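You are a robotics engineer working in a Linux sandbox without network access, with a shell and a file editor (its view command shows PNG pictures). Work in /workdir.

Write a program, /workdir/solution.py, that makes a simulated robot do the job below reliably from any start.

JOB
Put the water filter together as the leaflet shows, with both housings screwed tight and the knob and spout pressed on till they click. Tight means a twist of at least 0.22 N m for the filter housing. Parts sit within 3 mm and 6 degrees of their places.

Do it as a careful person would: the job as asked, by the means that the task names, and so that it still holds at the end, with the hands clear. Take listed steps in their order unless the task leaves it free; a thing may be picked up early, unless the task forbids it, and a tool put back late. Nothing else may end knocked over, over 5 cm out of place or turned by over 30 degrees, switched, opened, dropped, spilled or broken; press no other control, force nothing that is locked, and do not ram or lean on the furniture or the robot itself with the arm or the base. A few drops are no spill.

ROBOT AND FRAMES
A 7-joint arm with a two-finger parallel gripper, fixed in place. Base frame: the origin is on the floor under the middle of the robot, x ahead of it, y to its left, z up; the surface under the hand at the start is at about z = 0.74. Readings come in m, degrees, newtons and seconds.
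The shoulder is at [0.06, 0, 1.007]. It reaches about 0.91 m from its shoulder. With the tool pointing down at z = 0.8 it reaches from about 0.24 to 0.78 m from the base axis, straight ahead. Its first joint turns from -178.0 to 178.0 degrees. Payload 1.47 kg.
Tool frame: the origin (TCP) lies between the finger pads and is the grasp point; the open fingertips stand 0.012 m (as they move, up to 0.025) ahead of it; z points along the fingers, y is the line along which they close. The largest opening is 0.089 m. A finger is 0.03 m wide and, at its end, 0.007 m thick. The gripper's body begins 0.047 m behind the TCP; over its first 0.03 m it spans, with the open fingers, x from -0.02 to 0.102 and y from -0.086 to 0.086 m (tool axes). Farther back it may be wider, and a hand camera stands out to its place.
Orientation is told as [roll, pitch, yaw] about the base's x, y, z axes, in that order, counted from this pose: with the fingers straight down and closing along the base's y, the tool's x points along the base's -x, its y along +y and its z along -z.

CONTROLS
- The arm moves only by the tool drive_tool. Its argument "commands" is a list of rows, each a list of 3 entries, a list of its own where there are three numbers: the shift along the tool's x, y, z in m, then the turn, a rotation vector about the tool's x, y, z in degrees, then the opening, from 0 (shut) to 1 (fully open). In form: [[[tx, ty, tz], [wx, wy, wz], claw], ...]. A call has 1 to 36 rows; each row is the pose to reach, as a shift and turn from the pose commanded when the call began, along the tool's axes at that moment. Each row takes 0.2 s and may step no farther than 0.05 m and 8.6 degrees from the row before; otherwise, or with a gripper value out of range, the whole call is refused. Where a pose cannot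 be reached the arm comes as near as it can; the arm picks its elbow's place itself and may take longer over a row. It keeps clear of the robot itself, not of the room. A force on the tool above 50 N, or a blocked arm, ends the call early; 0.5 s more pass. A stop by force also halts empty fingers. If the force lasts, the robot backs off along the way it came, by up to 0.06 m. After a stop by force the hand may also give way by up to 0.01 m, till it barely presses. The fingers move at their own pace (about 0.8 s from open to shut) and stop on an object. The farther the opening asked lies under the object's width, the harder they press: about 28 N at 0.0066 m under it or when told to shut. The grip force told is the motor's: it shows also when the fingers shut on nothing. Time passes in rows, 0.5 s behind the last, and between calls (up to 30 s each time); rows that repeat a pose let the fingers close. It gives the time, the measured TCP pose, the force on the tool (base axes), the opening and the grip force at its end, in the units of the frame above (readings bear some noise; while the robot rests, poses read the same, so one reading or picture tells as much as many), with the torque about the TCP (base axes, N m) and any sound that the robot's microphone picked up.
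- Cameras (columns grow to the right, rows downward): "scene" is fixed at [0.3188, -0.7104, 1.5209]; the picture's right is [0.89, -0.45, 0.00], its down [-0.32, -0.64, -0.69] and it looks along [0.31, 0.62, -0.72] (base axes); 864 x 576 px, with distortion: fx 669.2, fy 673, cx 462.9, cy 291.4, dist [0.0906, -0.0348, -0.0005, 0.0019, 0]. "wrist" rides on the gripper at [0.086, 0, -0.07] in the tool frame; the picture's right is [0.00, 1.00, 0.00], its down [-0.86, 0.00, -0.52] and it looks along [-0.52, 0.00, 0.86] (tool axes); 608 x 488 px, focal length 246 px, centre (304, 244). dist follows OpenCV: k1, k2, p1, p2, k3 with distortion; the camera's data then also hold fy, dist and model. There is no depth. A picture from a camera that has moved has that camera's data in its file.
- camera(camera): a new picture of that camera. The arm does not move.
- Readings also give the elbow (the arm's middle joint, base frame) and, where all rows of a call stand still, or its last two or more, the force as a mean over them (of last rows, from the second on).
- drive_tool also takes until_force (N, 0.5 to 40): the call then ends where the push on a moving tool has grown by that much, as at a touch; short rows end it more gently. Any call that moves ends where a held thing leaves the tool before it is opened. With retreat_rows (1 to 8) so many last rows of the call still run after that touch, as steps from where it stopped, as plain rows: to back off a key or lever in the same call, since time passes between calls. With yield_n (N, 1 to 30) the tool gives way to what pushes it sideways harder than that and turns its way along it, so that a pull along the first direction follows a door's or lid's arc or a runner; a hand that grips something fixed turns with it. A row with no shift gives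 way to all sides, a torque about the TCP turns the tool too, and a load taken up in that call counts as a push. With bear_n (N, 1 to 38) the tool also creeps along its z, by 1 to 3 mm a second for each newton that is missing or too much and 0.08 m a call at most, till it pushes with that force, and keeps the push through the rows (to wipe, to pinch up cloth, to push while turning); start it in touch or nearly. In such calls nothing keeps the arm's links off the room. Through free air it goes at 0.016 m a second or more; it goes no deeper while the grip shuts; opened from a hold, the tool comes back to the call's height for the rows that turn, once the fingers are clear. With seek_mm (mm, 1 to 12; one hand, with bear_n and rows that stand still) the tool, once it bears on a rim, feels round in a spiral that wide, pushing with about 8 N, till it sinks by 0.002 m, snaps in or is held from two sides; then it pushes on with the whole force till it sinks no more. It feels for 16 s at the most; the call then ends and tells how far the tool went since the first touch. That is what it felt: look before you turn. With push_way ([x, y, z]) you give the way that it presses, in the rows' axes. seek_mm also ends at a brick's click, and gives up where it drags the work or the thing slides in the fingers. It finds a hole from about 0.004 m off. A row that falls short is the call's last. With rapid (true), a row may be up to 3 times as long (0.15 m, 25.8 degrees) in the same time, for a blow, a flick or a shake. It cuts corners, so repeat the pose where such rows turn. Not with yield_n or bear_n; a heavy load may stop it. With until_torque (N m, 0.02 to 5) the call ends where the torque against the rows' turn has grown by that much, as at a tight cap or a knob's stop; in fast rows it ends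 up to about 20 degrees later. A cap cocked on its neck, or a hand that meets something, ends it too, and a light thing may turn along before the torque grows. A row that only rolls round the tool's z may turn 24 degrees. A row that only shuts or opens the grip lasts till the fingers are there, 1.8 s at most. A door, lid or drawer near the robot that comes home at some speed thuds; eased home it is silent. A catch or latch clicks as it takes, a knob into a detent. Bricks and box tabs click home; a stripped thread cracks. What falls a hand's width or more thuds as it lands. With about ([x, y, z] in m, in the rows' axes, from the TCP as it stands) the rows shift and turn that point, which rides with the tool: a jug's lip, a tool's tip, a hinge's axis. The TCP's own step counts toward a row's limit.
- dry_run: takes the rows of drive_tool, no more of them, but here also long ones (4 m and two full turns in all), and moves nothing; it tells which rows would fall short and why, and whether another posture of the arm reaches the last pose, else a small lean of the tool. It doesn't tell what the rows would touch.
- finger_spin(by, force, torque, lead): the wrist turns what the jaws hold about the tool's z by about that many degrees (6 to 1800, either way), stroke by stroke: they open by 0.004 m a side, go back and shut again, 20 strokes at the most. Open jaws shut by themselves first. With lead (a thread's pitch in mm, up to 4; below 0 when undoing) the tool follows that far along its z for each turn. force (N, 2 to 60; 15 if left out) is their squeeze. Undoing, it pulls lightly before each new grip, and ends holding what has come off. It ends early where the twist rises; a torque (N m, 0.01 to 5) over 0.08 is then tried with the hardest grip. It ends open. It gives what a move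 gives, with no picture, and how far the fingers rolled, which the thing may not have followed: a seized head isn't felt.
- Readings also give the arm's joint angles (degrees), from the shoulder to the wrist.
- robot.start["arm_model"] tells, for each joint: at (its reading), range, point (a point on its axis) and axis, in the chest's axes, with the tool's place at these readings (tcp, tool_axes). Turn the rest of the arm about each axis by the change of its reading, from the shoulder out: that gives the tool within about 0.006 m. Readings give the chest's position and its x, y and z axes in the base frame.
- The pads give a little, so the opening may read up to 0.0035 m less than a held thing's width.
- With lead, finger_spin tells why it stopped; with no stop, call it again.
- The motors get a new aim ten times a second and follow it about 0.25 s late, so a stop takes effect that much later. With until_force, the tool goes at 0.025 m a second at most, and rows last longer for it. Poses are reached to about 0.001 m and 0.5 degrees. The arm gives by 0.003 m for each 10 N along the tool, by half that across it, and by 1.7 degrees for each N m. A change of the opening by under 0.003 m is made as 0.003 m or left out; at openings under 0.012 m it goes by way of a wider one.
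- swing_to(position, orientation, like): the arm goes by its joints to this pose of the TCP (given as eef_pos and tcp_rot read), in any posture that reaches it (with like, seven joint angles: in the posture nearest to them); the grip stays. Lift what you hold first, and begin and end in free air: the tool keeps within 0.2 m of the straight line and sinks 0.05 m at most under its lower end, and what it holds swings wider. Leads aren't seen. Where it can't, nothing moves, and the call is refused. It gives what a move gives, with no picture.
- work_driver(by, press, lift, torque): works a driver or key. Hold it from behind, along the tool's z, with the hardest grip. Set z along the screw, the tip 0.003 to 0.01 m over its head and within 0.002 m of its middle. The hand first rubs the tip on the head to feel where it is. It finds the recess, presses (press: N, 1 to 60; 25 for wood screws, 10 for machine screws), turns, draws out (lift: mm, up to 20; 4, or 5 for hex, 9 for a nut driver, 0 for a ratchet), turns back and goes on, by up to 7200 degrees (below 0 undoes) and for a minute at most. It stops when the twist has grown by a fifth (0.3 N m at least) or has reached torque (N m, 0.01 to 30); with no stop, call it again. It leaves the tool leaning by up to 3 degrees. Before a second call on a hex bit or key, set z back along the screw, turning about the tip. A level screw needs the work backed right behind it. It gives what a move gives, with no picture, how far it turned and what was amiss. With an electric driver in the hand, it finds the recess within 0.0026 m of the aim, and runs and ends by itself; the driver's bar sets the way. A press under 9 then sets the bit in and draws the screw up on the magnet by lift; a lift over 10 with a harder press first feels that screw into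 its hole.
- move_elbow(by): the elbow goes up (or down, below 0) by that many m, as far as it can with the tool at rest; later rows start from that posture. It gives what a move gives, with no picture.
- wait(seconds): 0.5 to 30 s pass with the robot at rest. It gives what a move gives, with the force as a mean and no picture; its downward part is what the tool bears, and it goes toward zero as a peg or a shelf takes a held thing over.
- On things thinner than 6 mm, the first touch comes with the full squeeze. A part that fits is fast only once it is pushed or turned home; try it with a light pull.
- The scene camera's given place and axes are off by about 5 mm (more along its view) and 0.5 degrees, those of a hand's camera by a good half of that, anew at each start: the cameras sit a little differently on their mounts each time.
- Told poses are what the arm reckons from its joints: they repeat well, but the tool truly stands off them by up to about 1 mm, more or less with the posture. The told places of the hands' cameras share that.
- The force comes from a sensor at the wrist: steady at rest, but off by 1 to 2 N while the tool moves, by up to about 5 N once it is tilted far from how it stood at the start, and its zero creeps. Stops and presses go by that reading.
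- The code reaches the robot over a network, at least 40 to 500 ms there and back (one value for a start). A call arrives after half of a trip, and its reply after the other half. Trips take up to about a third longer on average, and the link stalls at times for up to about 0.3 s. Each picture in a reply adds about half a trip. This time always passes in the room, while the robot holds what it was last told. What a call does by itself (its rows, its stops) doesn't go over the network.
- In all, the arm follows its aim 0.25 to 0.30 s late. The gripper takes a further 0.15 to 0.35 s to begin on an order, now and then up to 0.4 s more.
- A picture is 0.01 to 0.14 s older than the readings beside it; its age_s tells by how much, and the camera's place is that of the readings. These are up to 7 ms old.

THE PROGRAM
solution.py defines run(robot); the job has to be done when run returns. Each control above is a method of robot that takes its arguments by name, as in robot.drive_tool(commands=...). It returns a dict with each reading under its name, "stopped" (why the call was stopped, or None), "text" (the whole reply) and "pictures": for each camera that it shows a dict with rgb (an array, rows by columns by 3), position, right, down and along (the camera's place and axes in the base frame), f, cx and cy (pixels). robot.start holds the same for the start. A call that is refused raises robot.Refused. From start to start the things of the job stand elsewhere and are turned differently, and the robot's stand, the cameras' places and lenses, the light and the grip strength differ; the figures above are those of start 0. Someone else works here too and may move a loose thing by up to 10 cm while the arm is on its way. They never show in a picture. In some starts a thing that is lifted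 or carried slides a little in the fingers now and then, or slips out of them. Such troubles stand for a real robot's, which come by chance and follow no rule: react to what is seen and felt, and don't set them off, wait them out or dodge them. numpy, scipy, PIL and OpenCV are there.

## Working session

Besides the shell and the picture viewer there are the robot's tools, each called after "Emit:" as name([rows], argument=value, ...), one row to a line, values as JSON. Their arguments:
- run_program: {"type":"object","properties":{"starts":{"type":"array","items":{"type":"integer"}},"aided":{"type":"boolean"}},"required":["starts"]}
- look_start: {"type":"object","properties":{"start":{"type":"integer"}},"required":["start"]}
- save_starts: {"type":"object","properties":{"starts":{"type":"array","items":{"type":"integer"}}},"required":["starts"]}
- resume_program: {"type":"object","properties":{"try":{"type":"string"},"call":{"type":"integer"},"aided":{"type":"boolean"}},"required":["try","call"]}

Start 0 reads:
time_s: 0.0
eef_pos: [0.3939, 0.2433, 1.0798]
tcp_rot: [0.0, 0.0, 0.0]
force: [0.0, 0.0, 0.0]
moment: [0.0, 0.0, 0.0]
width: 0.0889
finger_force: 0.1
joint angles: [44.0, -12.9, -6.9, 111.8, -1.6, 80.9, -142.5]
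elbow: [0.054, -0.0152, 1.3041]
chest position: [-0.0001, 0.0001, 1.0068]
chest axes: [[1.0, 0.0, 0.0], [0.0, 1.0, 0.0], [0.0, 0.0, 1.0]]
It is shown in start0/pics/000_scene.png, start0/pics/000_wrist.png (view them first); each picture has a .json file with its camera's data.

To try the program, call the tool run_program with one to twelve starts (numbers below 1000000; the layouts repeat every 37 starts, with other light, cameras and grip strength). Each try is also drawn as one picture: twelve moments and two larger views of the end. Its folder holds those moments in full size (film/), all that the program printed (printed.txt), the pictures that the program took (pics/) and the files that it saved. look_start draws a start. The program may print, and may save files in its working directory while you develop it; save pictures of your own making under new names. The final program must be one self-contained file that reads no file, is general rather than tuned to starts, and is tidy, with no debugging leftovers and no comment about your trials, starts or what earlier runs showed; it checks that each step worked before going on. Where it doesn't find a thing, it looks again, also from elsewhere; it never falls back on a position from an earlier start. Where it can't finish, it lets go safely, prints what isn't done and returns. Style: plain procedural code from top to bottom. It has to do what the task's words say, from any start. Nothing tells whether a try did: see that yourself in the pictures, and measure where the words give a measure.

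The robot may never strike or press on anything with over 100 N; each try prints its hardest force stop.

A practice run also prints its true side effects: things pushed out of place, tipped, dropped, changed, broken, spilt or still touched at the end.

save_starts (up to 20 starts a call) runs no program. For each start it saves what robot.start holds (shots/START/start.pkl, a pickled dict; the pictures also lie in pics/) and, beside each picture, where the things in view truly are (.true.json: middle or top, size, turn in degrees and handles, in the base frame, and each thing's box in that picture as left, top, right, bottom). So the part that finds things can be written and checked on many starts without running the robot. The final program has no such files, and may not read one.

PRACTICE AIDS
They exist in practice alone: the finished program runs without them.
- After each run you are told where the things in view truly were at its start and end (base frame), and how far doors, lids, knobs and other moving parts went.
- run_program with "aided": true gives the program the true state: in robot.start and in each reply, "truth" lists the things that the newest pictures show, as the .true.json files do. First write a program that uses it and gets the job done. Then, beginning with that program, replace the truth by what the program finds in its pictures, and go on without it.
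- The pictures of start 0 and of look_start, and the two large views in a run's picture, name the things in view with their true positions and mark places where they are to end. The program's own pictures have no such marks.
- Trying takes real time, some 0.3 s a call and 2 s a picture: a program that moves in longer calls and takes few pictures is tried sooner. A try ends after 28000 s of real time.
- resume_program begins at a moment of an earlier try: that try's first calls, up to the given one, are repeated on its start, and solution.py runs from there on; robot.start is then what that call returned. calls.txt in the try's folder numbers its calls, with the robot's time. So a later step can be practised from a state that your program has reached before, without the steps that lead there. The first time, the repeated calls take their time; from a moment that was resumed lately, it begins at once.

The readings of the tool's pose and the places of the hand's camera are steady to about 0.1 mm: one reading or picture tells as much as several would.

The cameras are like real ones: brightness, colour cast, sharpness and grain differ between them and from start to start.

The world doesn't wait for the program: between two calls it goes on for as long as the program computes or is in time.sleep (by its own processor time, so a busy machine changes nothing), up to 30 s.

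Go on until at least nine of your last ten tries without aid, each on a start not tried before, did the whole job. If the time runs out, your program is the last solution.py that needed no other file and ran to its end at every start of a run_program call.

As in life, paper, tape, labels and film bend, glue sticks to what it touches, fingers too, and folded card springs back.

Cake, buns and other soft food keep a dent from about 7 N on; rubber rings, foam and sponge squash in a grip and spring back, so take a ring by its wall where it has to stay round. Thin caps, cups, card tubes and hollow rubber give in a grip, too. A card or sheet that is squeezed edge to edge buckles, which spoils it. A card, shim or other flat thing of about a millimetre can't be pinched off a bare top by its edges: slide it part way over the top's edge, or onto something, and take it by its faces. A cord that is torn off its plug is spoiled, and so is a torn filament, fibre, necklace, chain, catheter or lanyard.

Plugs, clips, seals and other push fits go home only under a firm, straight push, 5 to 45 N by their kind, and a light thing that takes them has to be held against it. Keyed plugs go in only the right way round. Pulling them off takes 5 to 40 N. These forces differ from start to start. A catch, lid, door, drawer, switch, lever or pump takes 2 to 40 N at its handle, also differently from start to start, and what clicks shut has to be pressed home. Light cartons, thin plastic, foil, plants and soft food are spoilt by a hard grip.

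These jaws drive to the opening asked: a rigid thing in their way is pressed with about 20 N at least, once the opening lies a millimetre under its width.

```bash
cd /workdir; ls -laR . | head -50; cat start0/pics/*.json; nproc; free -g; python3 -c "import cv2, numpy, scipy; print(cv2.__version__, numpy.__version__, scipy.__version__)"; python3 --version
```

```text
.:
total 16
drwxr-xr-x  4 agent agent 4096 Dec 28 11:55 .
drwxr-xr-x 22 root  root  4096 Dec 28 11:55 ..
drwxr-xr-x  2 agent agent 4096 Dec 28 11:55 pics
drwxr-xr-x  3 agent agent 4096 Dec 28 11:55 start0

./pics:
total 8
drwxr-xr-x 2 agent agent 4096 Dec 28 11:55 .
drwxr-xr-x 4 agent agent 4096 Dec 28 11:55 ..

./start0:
total 12
drwxr-xr-x 3 agent agent 4096 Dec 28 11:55 .
drwxr-xr-x 4 agent agent 4096 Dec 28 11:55 ..
drwxr-xr-x 2 agent agent 4096 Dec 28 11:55 pics

./start0/pics:
total 944
drwxr-xr-x 2 agent agent   4096 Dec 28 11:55 .
drwxr-xr-x 3 agent agent   4096 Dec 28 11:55 ..
-rw-r--r-- 1 agent agent    276 Jan  1  1970 000_scene.json
-rw-r--r-- 1 agent agent 582132 Jan  1  1970 000_scene.png
-rw-r--r-- 1 agent agent    192 Jan  1  1970 000_wrist.json
-rw-r--r-- 1 agent agent 362387 Jan  1  1970 000_wrist.png
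{"position": [0.3188, -0.7104, 1.5209], "right": [0.8926, -0.4508, 0.0], "down": [-0.3243, -0.6422, -0.6945], "along": [0.3131, 0.62, -0.7195], "f": 669.2, "cx": 462.9, "cy": 291.4, "fy": 673.0, "dist": [0.0906, -0.0348, -0.0005, 0.0019, 0], "model": "radial", "age_s": 0.096}{"position": [0.3084, 0.243, 1.15], "right": [0.002, 1.0, 0.0003], "down": [0.8557, -0.0019, 0.5174], "along": [0.5174, -0.0008, -0.8557], "f": 246.3, "cx": 304.0, "cy": 244.0, "age_s": 0.097}2
               total        used        free      shared  buff/cache   available
Mem:               3           0           3           0           0           3
Swap:              0           0           0
4.12.0 2.3.5 1.16.1
Python 3.13.15
```

View /workdir/start0/pics/000_scene.png

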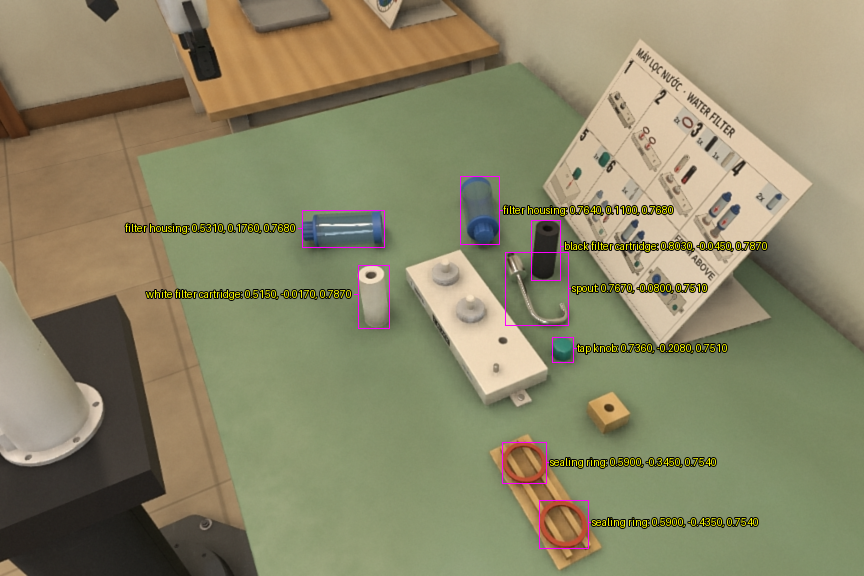

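View /workdir/start0/pics/000_wrist.png

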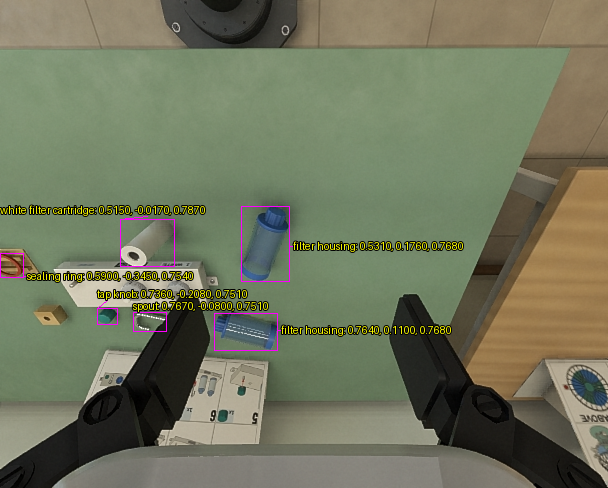

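Emit:
save_starts(starts=[0,1,2,3,4,5,6,7,8,9,10,11,12,13,14,15,16,17,18,19])

```text
shots/0: start.pkl, pics/000_scene.true.json, pics/000_wrist.true.json
shots/1: start.pkl, pics/000_scene.true.json, pics/000_wrist.true.json
shots/2: start.pkl, pics/000_scene.true.json, pics/000_wrist.true.json
shots/3: start.pkl, pics/000_scene.true.json, pics/000_wrist.true.json
shots/4: start.pkl, pics/000_scene.true.json, pics/000_wrist.true.json
shots/5: start.pkl, pics/000_scene.true.json, pics/000_wrist.true.json
shots/6: start.pkl, pics/000_scene.true.json, pics/000_wrist.true.json
shots/7: start.pkl, pics/000_scene.true.json, pics/000_wrist.true.json
shots/8: start.pkl, pics/000_scene.true.json, pics/000_wrist.true.json
shots/9: start.pkl, pics/000_scene.true.json, pics/000_wrist.true.json
shots/10: start.pkl, pics/000_scene.true.json, pics/000_wrist.true.json
shots/11: start.pkl, pics/000_scene.true.json, pics/000_wrist.true.json
shots/12: start.pkl, pics/000_scene.true.json, pics/000_wrist.true.json
shots/13: start.pkl, pics/000_scene.true.json, pics/000_wrist.true.json
shots/14: start.pkl, pics/000_scene.true.json, pics/000_wrist.true.json
shots/15: start.pkl, pics/000_scene.true.json, pics/000_wrist.true.json
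shots/16: start.pkl, pics/000_scene.true.json, pics/000_wrist.true.json
shots/17: start.pkl, pics/000_scene.true.json, pics/000_wrist.true.json
shots/18: start.pkl, pics/000_scene.true.json, pics/000_wrist.true.json
shots/19: start.pkl, pics/000_scene.true.json, pics/000_wrist.true.json
```

```bash
cd /workdir; python3 -c "
from PIL import Image
im=Image.open('start0/pics/000_scene.png').crop((530,30,830,360)).resize((1200,1320),Image.LANCZOS); im.save('/tmp/a.png')"
```

```text
(no output)
```

View /tmp/a.png

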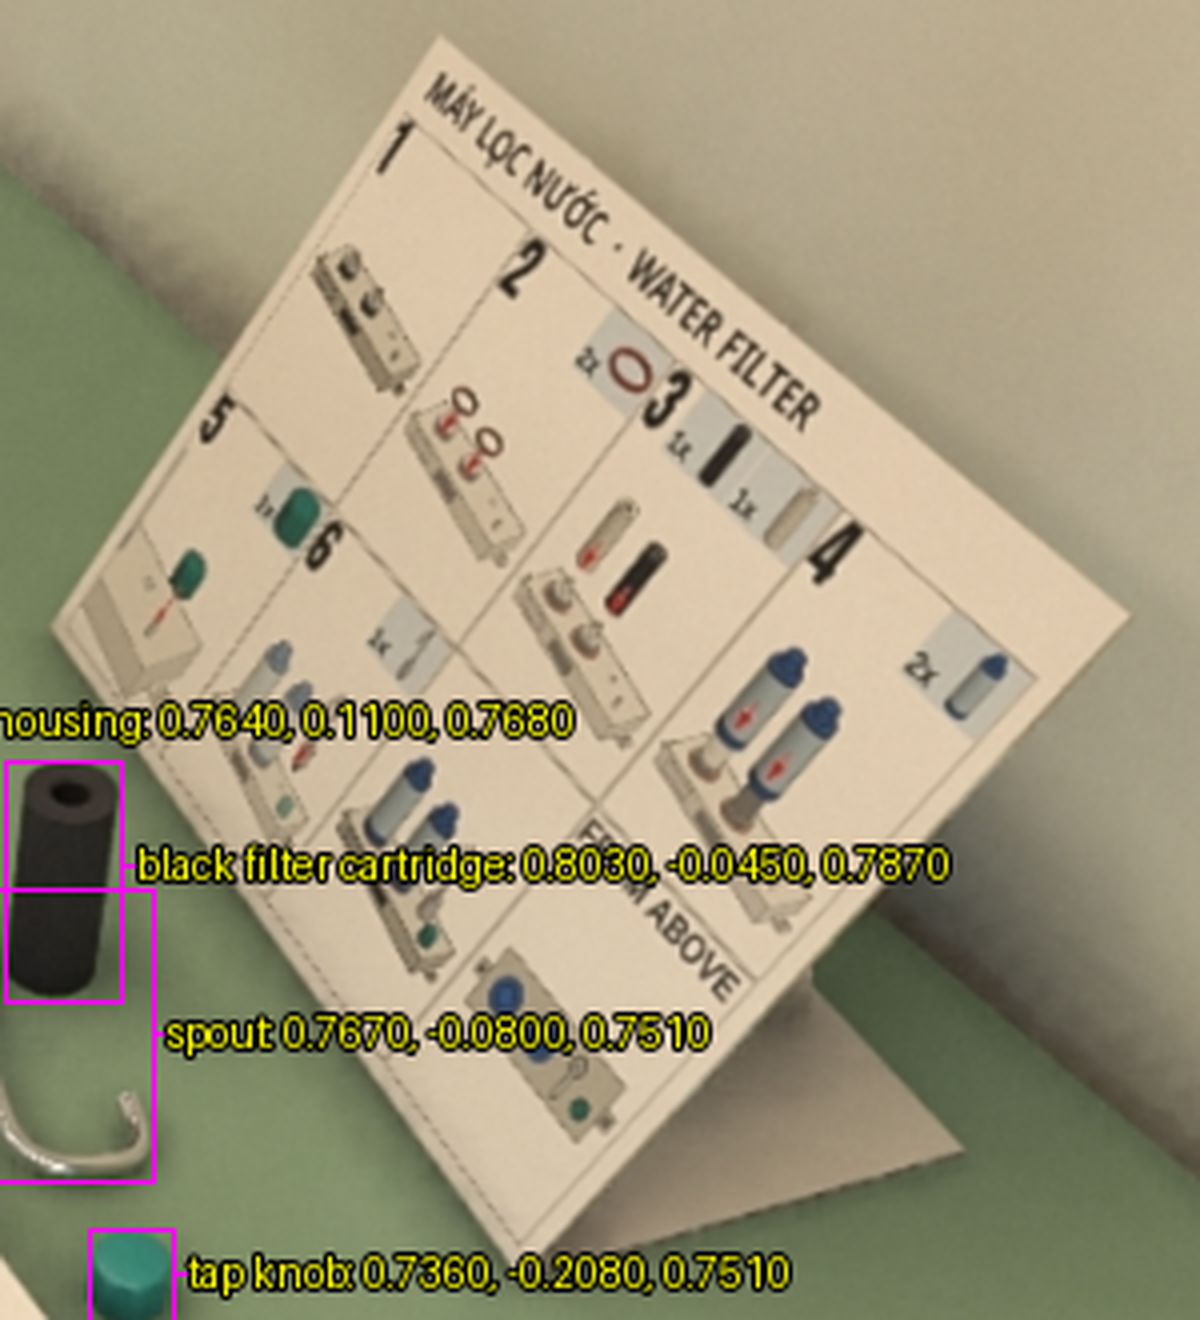

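```bash
cd /workdir; ls -R shots/0; cat shots/0/pics/000_scene.true.json; echo; python3 -c "
import pickle
s=pickle.load(open('shots/0/start.pkl','rb'))
for k,v in s.items():
    if k=='pictures':
        for c,p in v.items(): print(c,{a:(b if a!='rgb' else b.shape) for a,b in p.items()})
    else: print(k,repr(v))
"
python3 -c "
from PIL import Image
for g in range(0,20,4):
    im=Image.new('RGB',(1728,1152))
    for i in range(4):
        im.paste(Image.open(f'shots/{g+i}/pics/000_scene.png'),((i%2)*864,(i//2)*576))
    im.save(f'/tmp/g{g}.png')
"
```

```text
shots/0:
pics
start.pkl

shots/0/pics:
000_scene.json
000_scene.png
000_scene.true.json
000_wrist.json
000_wrist.png
000_wrist.true.json
{"time_s": 0.0, "things": [{"name": "sealing ring", "centre": [0.59, -0.345, 0.754], "size": [0.056, 0.056, 0.004], "yaw": -90.0, "tilt": 0, "foot_top_z": [0.752, 0.756], "box": [502, 442, 546, 483]}, {"name": "white filter cartridge", "centre": [0.515, -0.017, 0.787], "size": [0.038, 0.038, 0.095], "yaw": 167.0, "tilt": 0, "foot_top_z": [0.74, 0.835], "box": [358, 265, 389, 328]}, {"name": "sealing ring", "centre": [0.59, -0.435, 0.754], "size": [0.056, 0.056, 0.004], "yaw": -90.0, "tilt": 0, "foot_top_z": [0.752, 0.756], "box": [539, 500, 588, 548]}, {"name": "black filter cartridge", "centre": [0.803, -0.045, 0.787], "size": [0.038, 0.038, 0.095], "yaw": 32.0, "tilt": 0, "foot_top_z": [0.74, 0.835], "box": [531, 220, 560, 280]}, {"name": "filter housing", "centre": [0.764, 0.11, 0.768], "size": [0.056, 0.056, 0.134], "yaw": 89.0, "tilt": 90, "foot_top_z": [0.74, 0.796], "box": [460, 176, 499, 244]}, {"name": "filter housing", "centre": [0.531, 0.176, 0.768], "size": [0.056, 0.056, 0.134], "yaw": -22.0, "tilt": 90, "foot_top_z": [0.74, 0.796], "box": [302, 210, 384, 247]}, {"name":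 "spout", "centre": [0.767, -0.08, 0.751], "size": [0.028, 0.07, 0.157], "yaw": -67.0, "tilt": 94, "foot_top_z": [0.729, 0.772], "box": [505, 252, 568, 325]}, {"name": "tap knob", "centre": [0.736, -0.208, 0.751], "size": [0.03, 0.03, 0.022], "yaw": 24.0, "tilt": 0, "foot_top_z": [0.74, 0.762], "box": [552, 337, 573, 362]}]}
stopped None
text 'time_s: 0.0\neef_pos: [0.3939, 0.2433, 1.0798]\ntcp_rot: [0.0, 0.0, 0.0]\nforce: [0.0, 0.0, 0.0]\nmoment: [0.0, 0.0, 0.0]\nwidth: 0.0889\nfinger_force: 0.1\njoint angles: [44.0, -12.9, -6.9, 111.8, -1.6, 80.9, -142.5]\nelbow: [0.054, -0.0152, 1.3041]\nchest position: [-0.0001, 0.0001, 1.0068]\nchest axes: [[1.0, 0.0, 0.0], [0.0, 1.0, 0.0], [0.0, 0.0, 1.0]]'
time_s 0.0
eef_pos [0.3939, 0.2433, 1.0798]
tcp_rot [0.0, 0.0, 0.0]
force [0.0, 0.0, 0.0]
moment [0.0, 0.0, 0.0]
width 0.0889
finger_force 0.1
joint angles [44.0, -12.9, -6.9, 111.8, -1.6, 80.9, -142.5]
elbow [0.054, -0.0152, 1.3041]
chest position [-0.0001, 0.0001, 1.0068]
chest axes [[1.0, 0.0, 0.0], [0.0, 1.0, 0.0], [0.0, 0.0, 1.0]]
scene {'position': array([ 0.3188, -0.7104,  1.5209]), 'right': array([ 0.8926, -0.4508,  0.    ]), 'down': array([-0.3243, -0.6422, -0.6945]), 'along': array([ 0.3131,  0.62  , -0.7195]), 'f': 669.2, 'cx': 462.9, 'cy': 291.4, 'fy': 673.0, 'dist': array([ 0.0906, -0.0348, -0.0005,  0.0019,  0.    ]), 'model': 'radial', 'age_s': 0.096, 'rgb': (576, 864, 3)}
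wrist {'position': array([0.3084, 0.243 , 1.15  ]), 'right': array([2.e-03, 1.e+00, 3.e-04]), 'down': array([ 0.8557, -0.0019,  0.5174]), 'along': array([ 5.174e-01, -8.000e-04, -8.557e-01]), 'f': 246.3, 'cx': 304.0, 'cy': 244.0, 'age_s': 0.097, 'rgb': (488, 608, 3)}
arm_model {'at': [43.95, -12.86, -6.88, 111.84, -1.57, 80.93, -142.5], 'range': [[-175.0, 175.0], [-116.0, 118.0], [-175.0, 175.0], [-3.0, 181.0], [-175.0, 175.0], [-95.0, 178.0], [-175.0, 175.0]], 'point': [[0.06, 0.0, 0.0], [0.06, 0.0, 0.0], [0.0131, -0.0453, 0.2857], [0.054, -0.0145, 0.2973], [0.3333, 0.1971, 0.3198], [0.3333, 0.1971, 0.3198], [0.3937, 0.2433, 0.2228]], 'axis': [[0.0, 0.0, 1.0], [-0.6941, 0.7199, 0.0], [-0.1602, -0.1545, 0.9749], [-0.605, 0.7958, 0.0267], [0.7836, 0.601, -0.1576], [-0.6086, 0.7934, -0.0004], [0.0002, -0.0003, -1.0]], 'slides': [False, False, False, False, False, False, False], 'tcp': [0.3937, 0.2433, 0.073], 'tool_axes': [[-1.0, 0.0002, -0.0002], [0.0002, 1.0, -0.0003], [0.0002, -0.0003, -1.0]]}
```

View /tmp/g0.png

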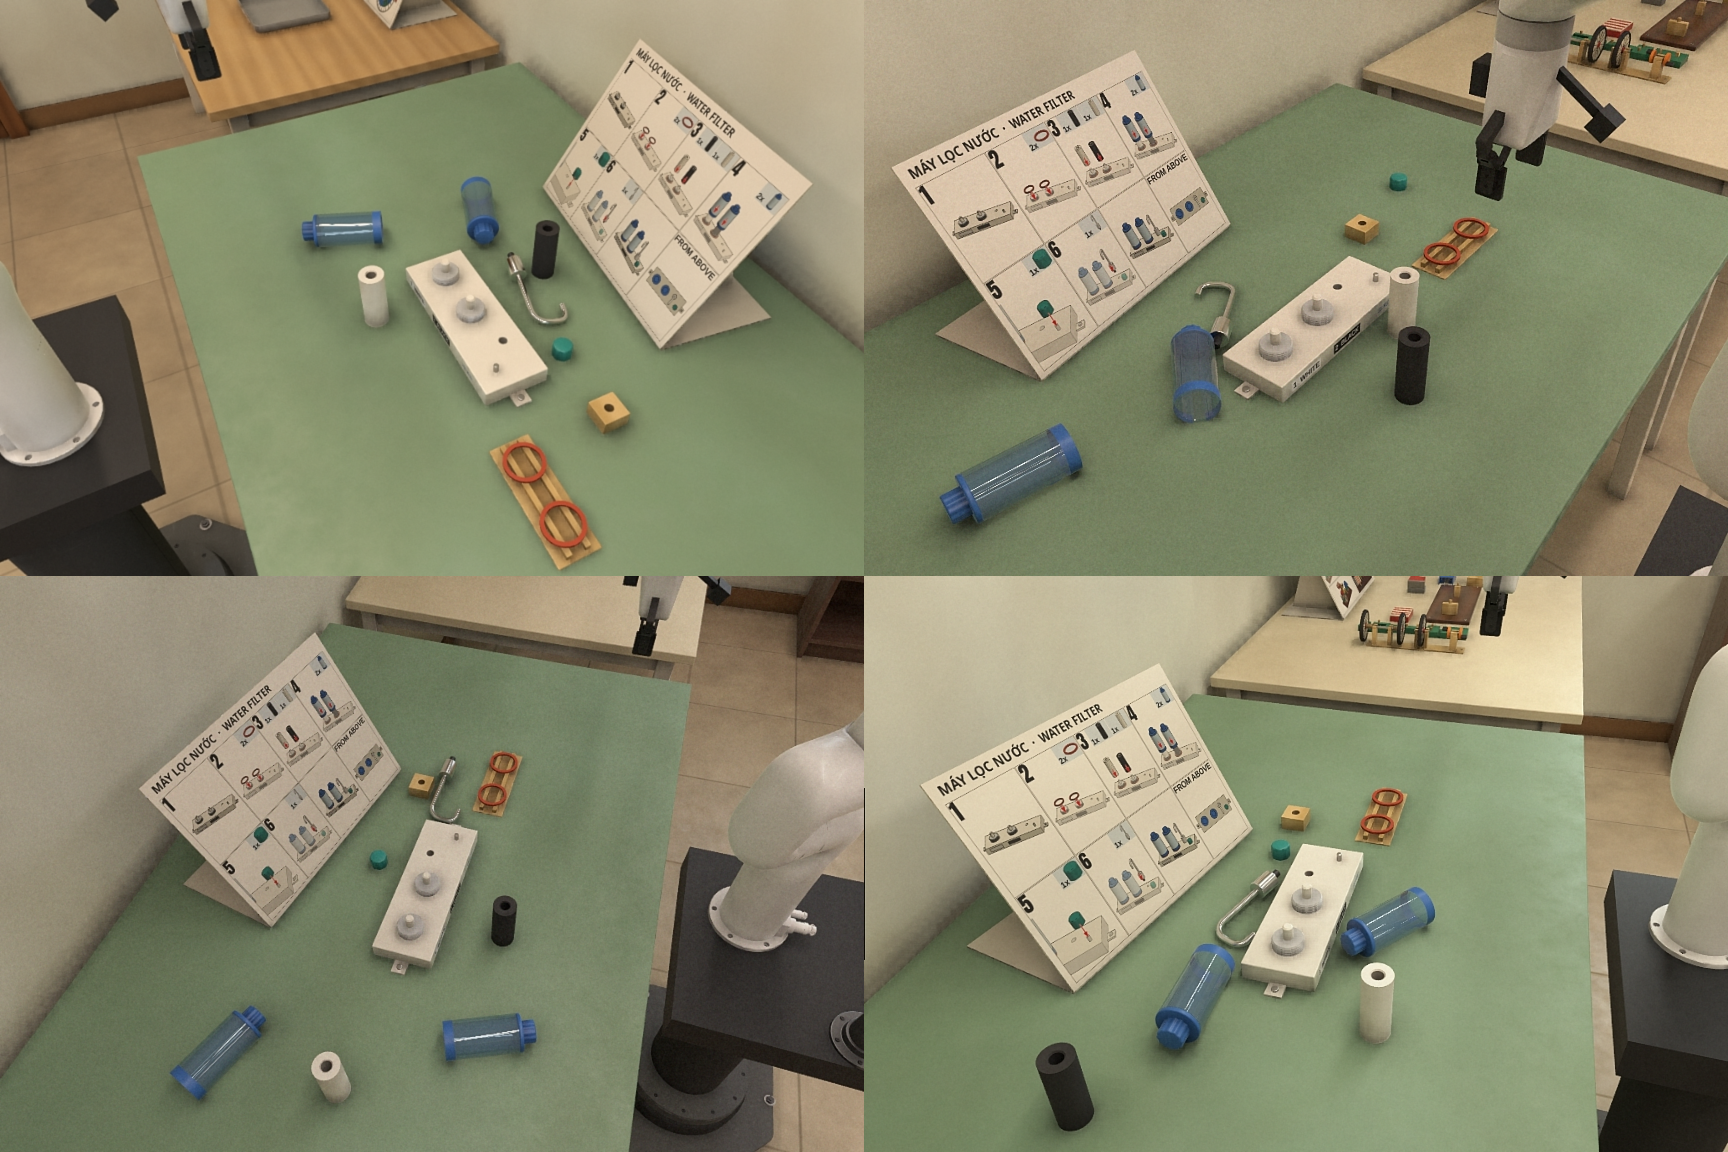

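View /tmp/g4.png

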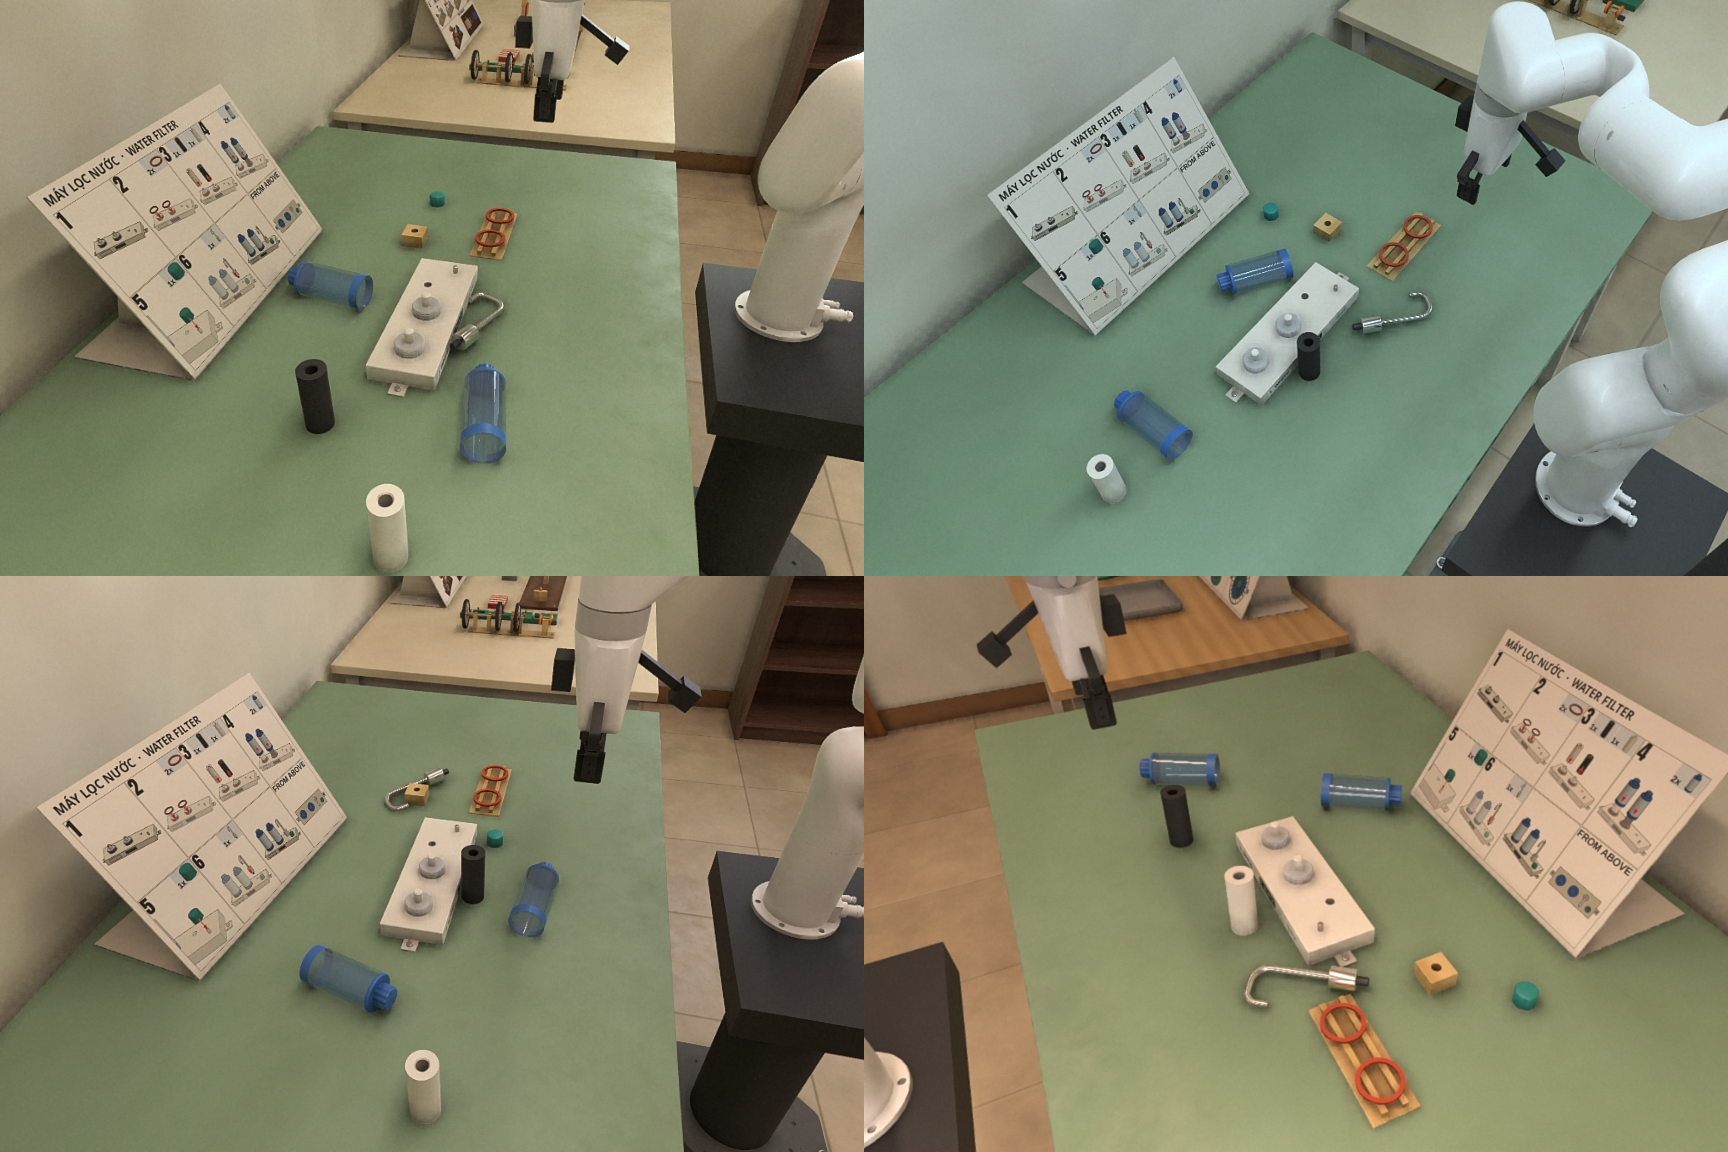

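Emit:
save_starts(starts=[20,21,22,23,24,25,26,27,28,29,30,31,32,33,34,35,36])

```text
shots/20: start.pkl, pics/000_scene.true.json, pics/000_wrist.true.json
shots/21: start.pkl, pics/000_scene.true.json, pics/000_wrist.true.json
shots/22: start.pkl, pics/000_scene.true.json, pics/000_wrist.true.json
shots/23: start.pkl, pics/000_scene.true.json, pics/000_wrist.true.json
shots/24: start.pkl, pics/000_scene.true.json, pics/000_wrist.true.json
shots/25: start.pkl, pics/000_scene.true.json, pics/000_wrist.true.json
shots/26: start.pkl, pics/000_scene.true.json, pics/000_wrist.true.json
shots/27: start.pkl, pics/000_scene.true.json, pics/000_wrist.true.json
shots/28: start.pkl, pics/000_scene.true.json, pics/000_wrist.true.json
shots/29: start.pkl, pics/000_scene.true.json, pics/000_wrist.true.json
shots/30: start.pkl, pics/000_scene.true.json, pics/000_wrist.true.json
shots/31: start.pkl, pics/000_scene.true.json, pics/000_wrist.true.json
shots/32: start.pkl, pics/000_scene.true.json, pics/000_wrist.true.json
shots/33: start.pkl, pics/000_scene.true.json, pics/000_wrist.true.json
shots/34: start.pkl, pics/000_scene.true.json, pics/000_wrist.true.json
shots/35: start.pkl, pics/000_scene.true.json, pics/000_wrist.true.json
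shots/36: start.pkl, pics/000_scene.true.json, pics/000_wrist.true.json
```

```bash
cd /workdir; cat > /tmp/l.py <<'E'
import json,pickle
for i in range(37):
    s=pickle.load(open(f'shots/{i}/start.pkl','rb'))
    t=json.load(open(f'shots/{i}/pics/000_scene.true.json'))['things']
    sh={'sealing ring':'R','white filter cartridge':'W','black filter cartridge':'B','filter housing':'H','spout':'S','tap knob':'K'}
    t.sort(key=lambda a:a['name'])
    print(i,[round(x,2) for x in s['eef_pos']],' '.join(f"{sh.get(a['name'],a['name'])}({a['centre'][0]:.2f},{a['centre'][1]:.2f}"+(f",y{a['yaw']:.0f},t{a['tilt']}" if a['tilt'] else '')+(f",{a['yaw']:.0f}" if a['name']=='sealing ring' else '')+')' for a in t), min(a['foot_top_z'][0] for a in t if a['name']!='spout'))
E
python3 /tmp/l.py
```

```text
0 [0.39, 0.24, 1.08] B(0.80,-0.04) H(0.76,0.11,y89,t90) H(0.53,0.18,y-22,t90) R(0.59,-0.34,-90) R(0.59,-0.43,-90) S(0.77,-0.08,y-67,t94) K(0.74,-0.21) W(0.52,-0.02) 0.74
1 [0.44, -0.2, 1.01] B(0.47,-0.07) H(0.70,0.08,y50,t90) H(0.74,0.32,y-104,t90) R(0.59,-0.34,-90) R(0.59,-0.43,-90) S(0.78,-0.03,y-20,t94) K(0.77,-0.50) W(0.55,-0.17) 0.733
2 [0.33, -0.34, 1.02] B(0.44,0.15) H(0.42,0.33,y84,t90) H(0.79,0.46,y69,t90) R(0.54,-0.14,-90) R(0.54,-0.23,-90) S(0.62,-0.14,y126,t94) K(0.70,0.06) W(0.61,0.46) 0.74
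3 [0.4, -0.35, 1.04] B(0.74,0.47) H(0.47,0.12,y-157,t90) H(0.67,0.31,y-90,t90) R(0.54,-0.14,-90) R(0.54,-0.23,-90) S(0.67,0.11,y108,t94) K(0.68,-0.04) W(0.45,0.28) 0.74
4 [0.45, -0.09, 1.02] B(0.67,0.38) H(0.46,0.33,y162,t90) H(0.77,0.12,y172,t90) R(0.54,-0.10,-86) R(0.54,-0.19,-92) S(0.52,0.14,y-129,t96) K(0.68,-0.23) W(0.52,0.54) 0.74
5 [0.4, -0.21, 1.04] B(0.52,0.09) H(0.71,-0.00,y-105,t90) H(0.66,0.33,y179,t90) R(0.54,-0.20,-90) R(0.54,-0.28,-90) S(0.47,-0.09,y-93,t94) K(0.80,-0.15) W(0.63,0.44) 0.74
6 [0.41, 0.12, 1.06] B(0.57,0.07) H(0.46,0.08,y131,t90) H(0.69,0.30,y-16,t90) R(0.59,-0.20,-90) R(0.59,-0.28,-90) S(0.73,-0.20,y80,t94) K(0.55,-0.07) W(0.55,0.45) 0.74
7 [0.43, 0.26, 1.02] B(0.52,0.29) H(0.82,0.25,y86,t90) H(0.56,0.45,y-27,t90) R(0.59,-0.15,-91) R(0.59,-0.23,-90) S(0.57,-0.08,y-132,t91) K(0.81,-0.21) W(0.54,0.07) 0.74
8 [0.34, 0.11, 1.11] B(0.52,0.23) H(0.68,0.48,y60,t90) H(0.68,0.23,y-87,t90) R(0.54,-0.15,-89) R(0.54,-0.23,-89) S(0.70,0.05,y66,t94) K(0.61,-0.11) W(0.56,0.32) 0.74
9 [0.42, -0.19, 1.02] B(0.55,0.34) H(0.59,0.56,y54,t90) H(0.70,0.39,y71,t90) R(0.54,-0.10,-90) R(0.54,-0.18,-90) S(0.39,0.09,y64,t94) K(0.71,-0.25) W(0.75,0.11) 0.74
10 [0.43, -0.32, 1.04] B(0.66,0.27) H(0.48,0.11,y148,t90) H(0.85,0.14,y138,t90) R(0.64,-0.20,-90) R(0.64,-0.28,-90) S(0.76,-0.06,y62,t95) K(0.62,0.07) W(0.74,0.34) 0.74
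11 [0.38, 0.09, 1.07] B(0.52,0.21) H(0.52,0.31,y104,t90) H(0.68,0.18,y167,t90) R(0.54,-0.29,-90) R(0.54,-0.39,-90) S(0.47,-0.03,y74,t94) K(0.57,-0.46) W(0.54,0.14) 0.74
12 [0.34, -0.31, 1.1] B(0.46,0.15) H(0.69,0.04,y-29,t90) H(0.76,0.43,y133,t90) R(0.54,-0.20,-90) R(0.54,-0.27,-88) S(0.40,0.02,y87,t94) K(0.45,-0.29) W(0.65,0.36) 0.74
13 [0.29, -0.33, 1.03] B(0.56,0.27) H(0.82,0.33,y-71,t90) H(0.70,0.12,y-105,t90) R(0.54,-0.21,-89) R(0.54,-0.28,-92) S(0.73,-0.04,y72,t94) K(0.43,-0.29) W(0.48,-0.04) 0.74
14 [0.39, 0.0, 1.07] B(0.44,0.08) H(0.50,0.28,y157,t90) H(0.62,0.22,y-84,t90) R(0.54,-0.24,-89) R(0.54,-0.34,-90) S(0.69,-0.12,y-81,t94) K(0.37,-0.10) W(0.44,-0.01) 0.74
15 [0.43, -0.26, 1.04] B(0.45,0.27) H(0.74,0.04,y160,t90) H(0.74,0.20,y69,t90) R(0.59,-0.14,-90) R(0.59,-0.23,-90) S(0.81,-0.09,y-39,t94) K(0.47,-0.10) W(0.57,0.29) 0.733
16 [0.37, 0.27, 1.08] B(0.53,0.56) H(0.51,0.19,y-142,t90) H(0.43,0.40,y-25,t90) R(0.54,-0.14,-90) R(0.54,-0.23,-86) S(0.77,0.11,y-37,t94) K(0.73,-0.05) W(0.56,0.47) 0.74
17 [0.33, -0.38, 1.06] B(0.76,0.34) H(0.50,0.34,y-44,t90) H(0.50,0.19,y74,t90) R(0.54,-0.24,-90) R(0.54,-0.33,-87) S(0.64,-0.29,y-168,t91) K(0.52,0.01) W(0.43,-0.04) 0.74
18 [0.44, -0.08, 1.06] B(0.41,0.56) H(0.50,0.38,y-137,t90) H(0.76,0.46,y118,t90) R(0.54,0.10,-90) R(0.54,0.01,-90) S(0.52,0.20,y-177,t93) K(0.66,0.21) W(0.67,0.49) 0.74
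19 [0.39, -0.07, 1.1] B(0.47,0.22) H(0.69,0.02,y34,t90) H(0.64,0.28,y59,t90) R(0.54,-0.20,-90) R(0.54,-0.29,-90) S(0.78,-0.17,y-98,t94) K(0.52,-0.08) W(0.44,0.06) 0.74
20 [0.34, -0.4, 1.03] B(0.64,-0.27) H(0.49,-0.28,y32,t90) H(0.72,-0.48,y-155,t90) R(0.32,-0.59,-135) R(0.25,-0.65,-135) S(0.64,-0.42,y35,t95) K(0.14,-0.54) W(0.37,-0.36) 0.74
21 [0.37, -0.17, 1.11] B(0.70,-0.06) H(0.72,0.11,y-142,t90) H(0.59,0.23,y103,t90) R(0.54,-0.39,-88) R(0.50,-0.49,y-69,t167,-69) S(0.46,-0.53,y103,t93) K(0.45,-0.36) W(0.52,-0.17) 0.74
22 [0.38, 0.24, 1.08] B(0.55,0.64) H(0.50,0.30,y90,t90) H(0.70,0.57,y-131,t90) R(0.54,-0.00,-89) R(0.54,-0.09,-92) S(0.69,-0.00,y113,t94) K(0.72,-0.14) W(0.67,0.35) 0.74
23 [0.42, -0.03, 1.09] B(0.44,0.74) H(0.27,0.64,y116,t90) H(0.56,0.64,y105,t90) R(0.59,0.32,-45) R(0.65,0.25,-45) S(0.40,0.32,y-151,t94) K(0.58,0.48) W(0.37,0.48) 0.729
24 [0.4, -0.23, 1.03] B(0.65,0.24) H(0.46,0.41,y42,t90) H(0.71,0.10,y-16,t90) R(0.54,-0.20,-90) R(0.54,-0.28,-90) S(0.64,-0.18,y-105,t94) K(0.78,0.11) W(0.51,0.33) 0.728
25 [0.38, 0.1, 1.11] B(0.69,-0.06) H(0.46,-0.03,y88,t90) H(0.52,0.17,y-52,t90) R(0.54,-0.29,-90) R(0.54,-0.38,-89) S(0.74,-0.33,y-105,t94) K(0.48,-0.32) W(0.62,0.34) 0.74
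26 [0.43, -0.17, 1.05] B(0.51,0.21) H(0.66,0.17,y105,t90) H(0.67,0.34,y31,t90) R(0.59,-0.30,-91) R(0.59,-0.39,-90) S(0.72,-0.27,y-66,t94) K(0.50,-0.07) W(0.55,0.07) 0.74
27 [0.46, -0.15, 1.08] B(0.36,0.17) H(0.73,0.13,y37,t90) H(0.52,0.46,y-4,t90) R(0.54,-0.20,-90) R(0.54,-0.28,-90) S(0.65,-0.25,y175,t94) K(0.69,-0.07) W(0.61,0.32) 0.74
28 [0.36, -0.29, 1.1] B(0.52,-0.04) H(0.70,0.06,y118,t90) H(0.62,0.28,y-35,t90) R(0.54,-0.40,-90) R(0.54,-0.48,-89) S(0.46,-0.20,y-77,t94) K(0.70,-0.28) W(0.68,-0.20) 0.74
29 [0.38, 0.08, 1.08] B(0.49,0.13) H(0.49,0.28,y133,t90) H(0.64,0.34,y-63,t90) R(0.54,-0.20,-87) R(0.54,-0.28,-90) S(0.66,0.01,y153,t91) K(0.51,-0.07) W(0.69,0.14) 0.74
30 [0.47, -0.14, 1.05] B(0.54,0.49) H(0.46,0.35,y-85,t90) H(0.80,0.45,y-22,t90) R(0.54,-0.15,-88) R(0.54,-0.23,-90) S(0.69,-0.25,y129,t94) K(0.50,0.12) W(0.72,0.16) 0.74
31 [0.36, -0.27, 1.01] B(0.58,0.51) H(0.43,0.23,y150,t90) H(0.69,0.20,y-80,t90) R(0.54,-0.14,-90) R(0.54,-0.23,-90) S(0.76,-0.03,y-24,t94) K(0.68,-0.20) W(0.51,0.13) 0.74
32 [0.44, 0.16, 1.04] B(0.43,0.10) H(0.68,-0.06,y72,t90) H(0.58,0.23,y-37,t90) R(0.54,-0.24,-90) R(0.54,-0.34,-90) S(0.70,-0.30,y72,t94) K(0.57,-0.43) W(0.75,0.05) 0.74
33 [0.4, -0.2, 1.11] B(0.44,-0.14) H(0.51,-0.28,y172,t90) H(0.74,-0.28,y70,t90) R(0.32,-0.52,-134) R(0.25,-0.58,-135) S(0.58,-0.42,y96,t92) K(0.50,-0.71) W(0.71,-0.45) 0.74
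34 [0.41, 0.31, 1.06] B(0.62,0.43) H(0.44,0.47,y150,t90) H(0.74,0.45,y85,t90) R(0.54,-0.11,-90) R(0.54,-0.18,-90) S(0.71,0.00,y24,t94) K(0.41,0.14) W(0.56,0.51) 0.74
35 [0.44, -0.04, 1.01] B(0.73,-0.01) H(0.58,0.06,y-42,t90) H(0.73,0.10,y-127,t90) R(0.54,-0.40,-90) R(0.54,-0.48,-90) S(0.72,-0.11,y-178,t94) K(0.44,-0.25) W(0.76,0.29) 0.74
36 [0.41, 0.09, 1.07] B(0.57,0.26) H(0.63,0.53,y103,t90) H(0.69,0.29,y144,t90) R(0.59,-0.20,-86) R(0.59,-0.29,-91) S(0.74,0.04,y138,t94) K(0.54,0.01) W(0.57,0.10) 0.74
```

Emit:
look_start(start=1)

```text
time_s: 0.0
eef_pos: [0.4436, -0.2036, 1.0082]
tcp_rot: [0.0, 0.0, 0.0]
force: [0.0, -0.1, 0.0]
moment: [0.01, 0.0, 0.0]
width: 0.0887
finger_force: 0.0
joint angles: [-45.4, -8.5, 16.4, 119.0, 2.6, 69.2, 149.9]
elbow: [0.0749, 0.006, 1.3039]
chest position: [0.0001, 0.0, 1.0069]
chest axes: [[1.0, 0.0004, 0.0], [-0.0004, 1.0, 0.0], [0.0, 0.0, 1.0]]
pictures: runs/003_start1/pics/000_scene.png, runs/003_start1/pics/000_wrist.png
```

View /workdir/runs/003_start1/pics/000_scene.png

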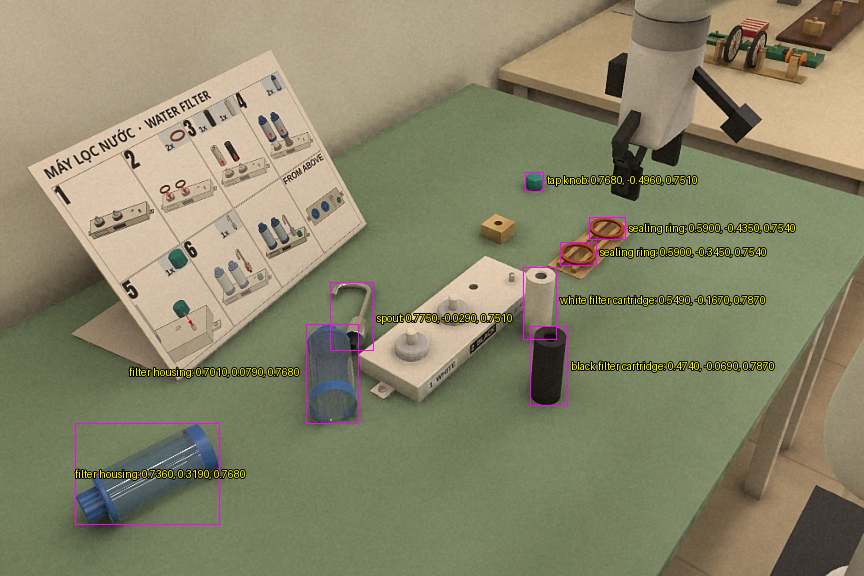

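```bash
cd /workdir; python3 -c "
from PIL import Image
im=Image.new('RGB',(1728,1152))
for i,s in enumerate([20,21,23,33]):
    im.paste(Image.open(f'shots/{s}/pics/000_scene.png'),((i%2)*864,(i//2)*576))
im.save(f'/tmp/g.png')
"
```

```text
(no output)
```

View /tmp/g.png

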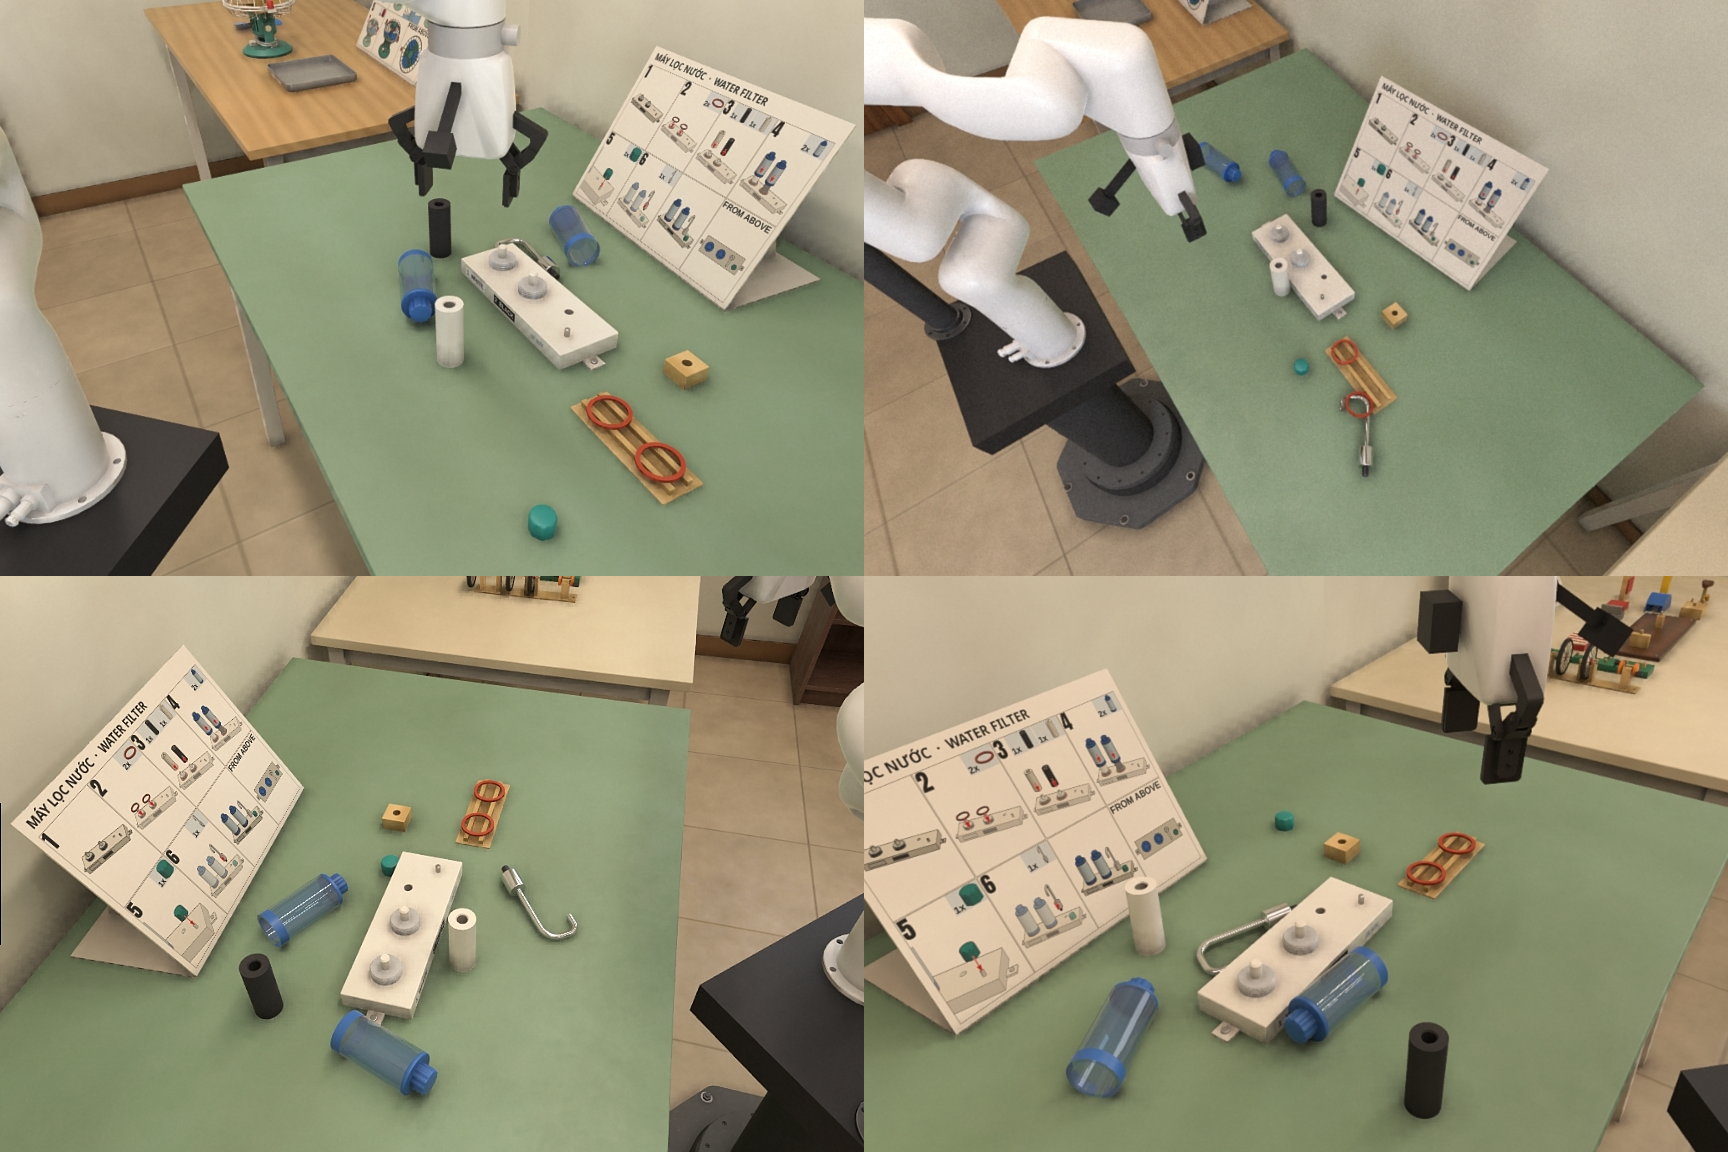

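```bash
mkdir -p /workdir/dev; cd /workdir; cat > dev/ex1.py <<'E'
import numpy as np, pickle
from scipy.spatial.transform import Rotation as Rot
R0=np.diag([-1.,1,-1])
def Rof(r): return Rot.from_euler('xyz',r['tcp_rot'],degrees=True).as_matrix()@R0
def eul(R): return Rot.from_matrix(R@R0).as_euler('xyz',degrees=True).tolist()
def look(robot,target,dist,az,el,log):
    # camera looks at the target from azimuth az (direction of travel), elevation el (90 = straight down)
    R=Rot.from_euler('z',az,degrees=True).as_matrix()@Rot.from_euler('y',el-58.85,degrees=True).as_matrix()@R0
    al=R@np.array([-0.5174,0,0.8557])
    c=np.array(target)-dist*al
    p=c-R@np.array([0.086,0,-0.07])
    try:
        r=robot.swing_to(position=p.tolist(),orientation=eul(R))
    except robot.Refused as e:
        print('refused',e); return
    print(r['text'])
    r=robot.camera(camera='wrist')
    log.append(r)
def run(robot):
    log=[]
    print(robot.start['text'])
    look(robot,[0.65,-0.08,0.76],0.3,0,80,log)
    print(log[0].keys(), log[0]['text'])
    look(robot,[0.65,0.0,0.77],0.2,0,70,log)
    look(robot,[0.65,-0.16,0.77],0.18,0,70,log)
    look(robot,[0.59,-0.39,0.75],0.17,0,70,log)
    look(robot,[0.72,-0.31,0.75],0.17,0,60,log)
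    look(robot,[0.76,-0.09,0.75],0.22,0,65,log)
    look(robot,[0.53,0.176,0.77],0.2,0,65,log)
    look(robot,[0.94,-0.18,0.88],0.24,0,25,log)
    look(robot,[0.94,-0.02,0.88],0.24,0,25,log)
    look(robot,[0.64,-0.18,0.77],0.17,0,35,log)
    look(robot,[0.64,0.0,0.78],0.17,-70,30,log)
    look(robot,[0.53,0.176,0.77],0.22,-110,40,log)
    pickle.dump(log,open('log.pkl','wb'))
E
cp dev/ex1.py solution.py
```

```text
(no output)
```

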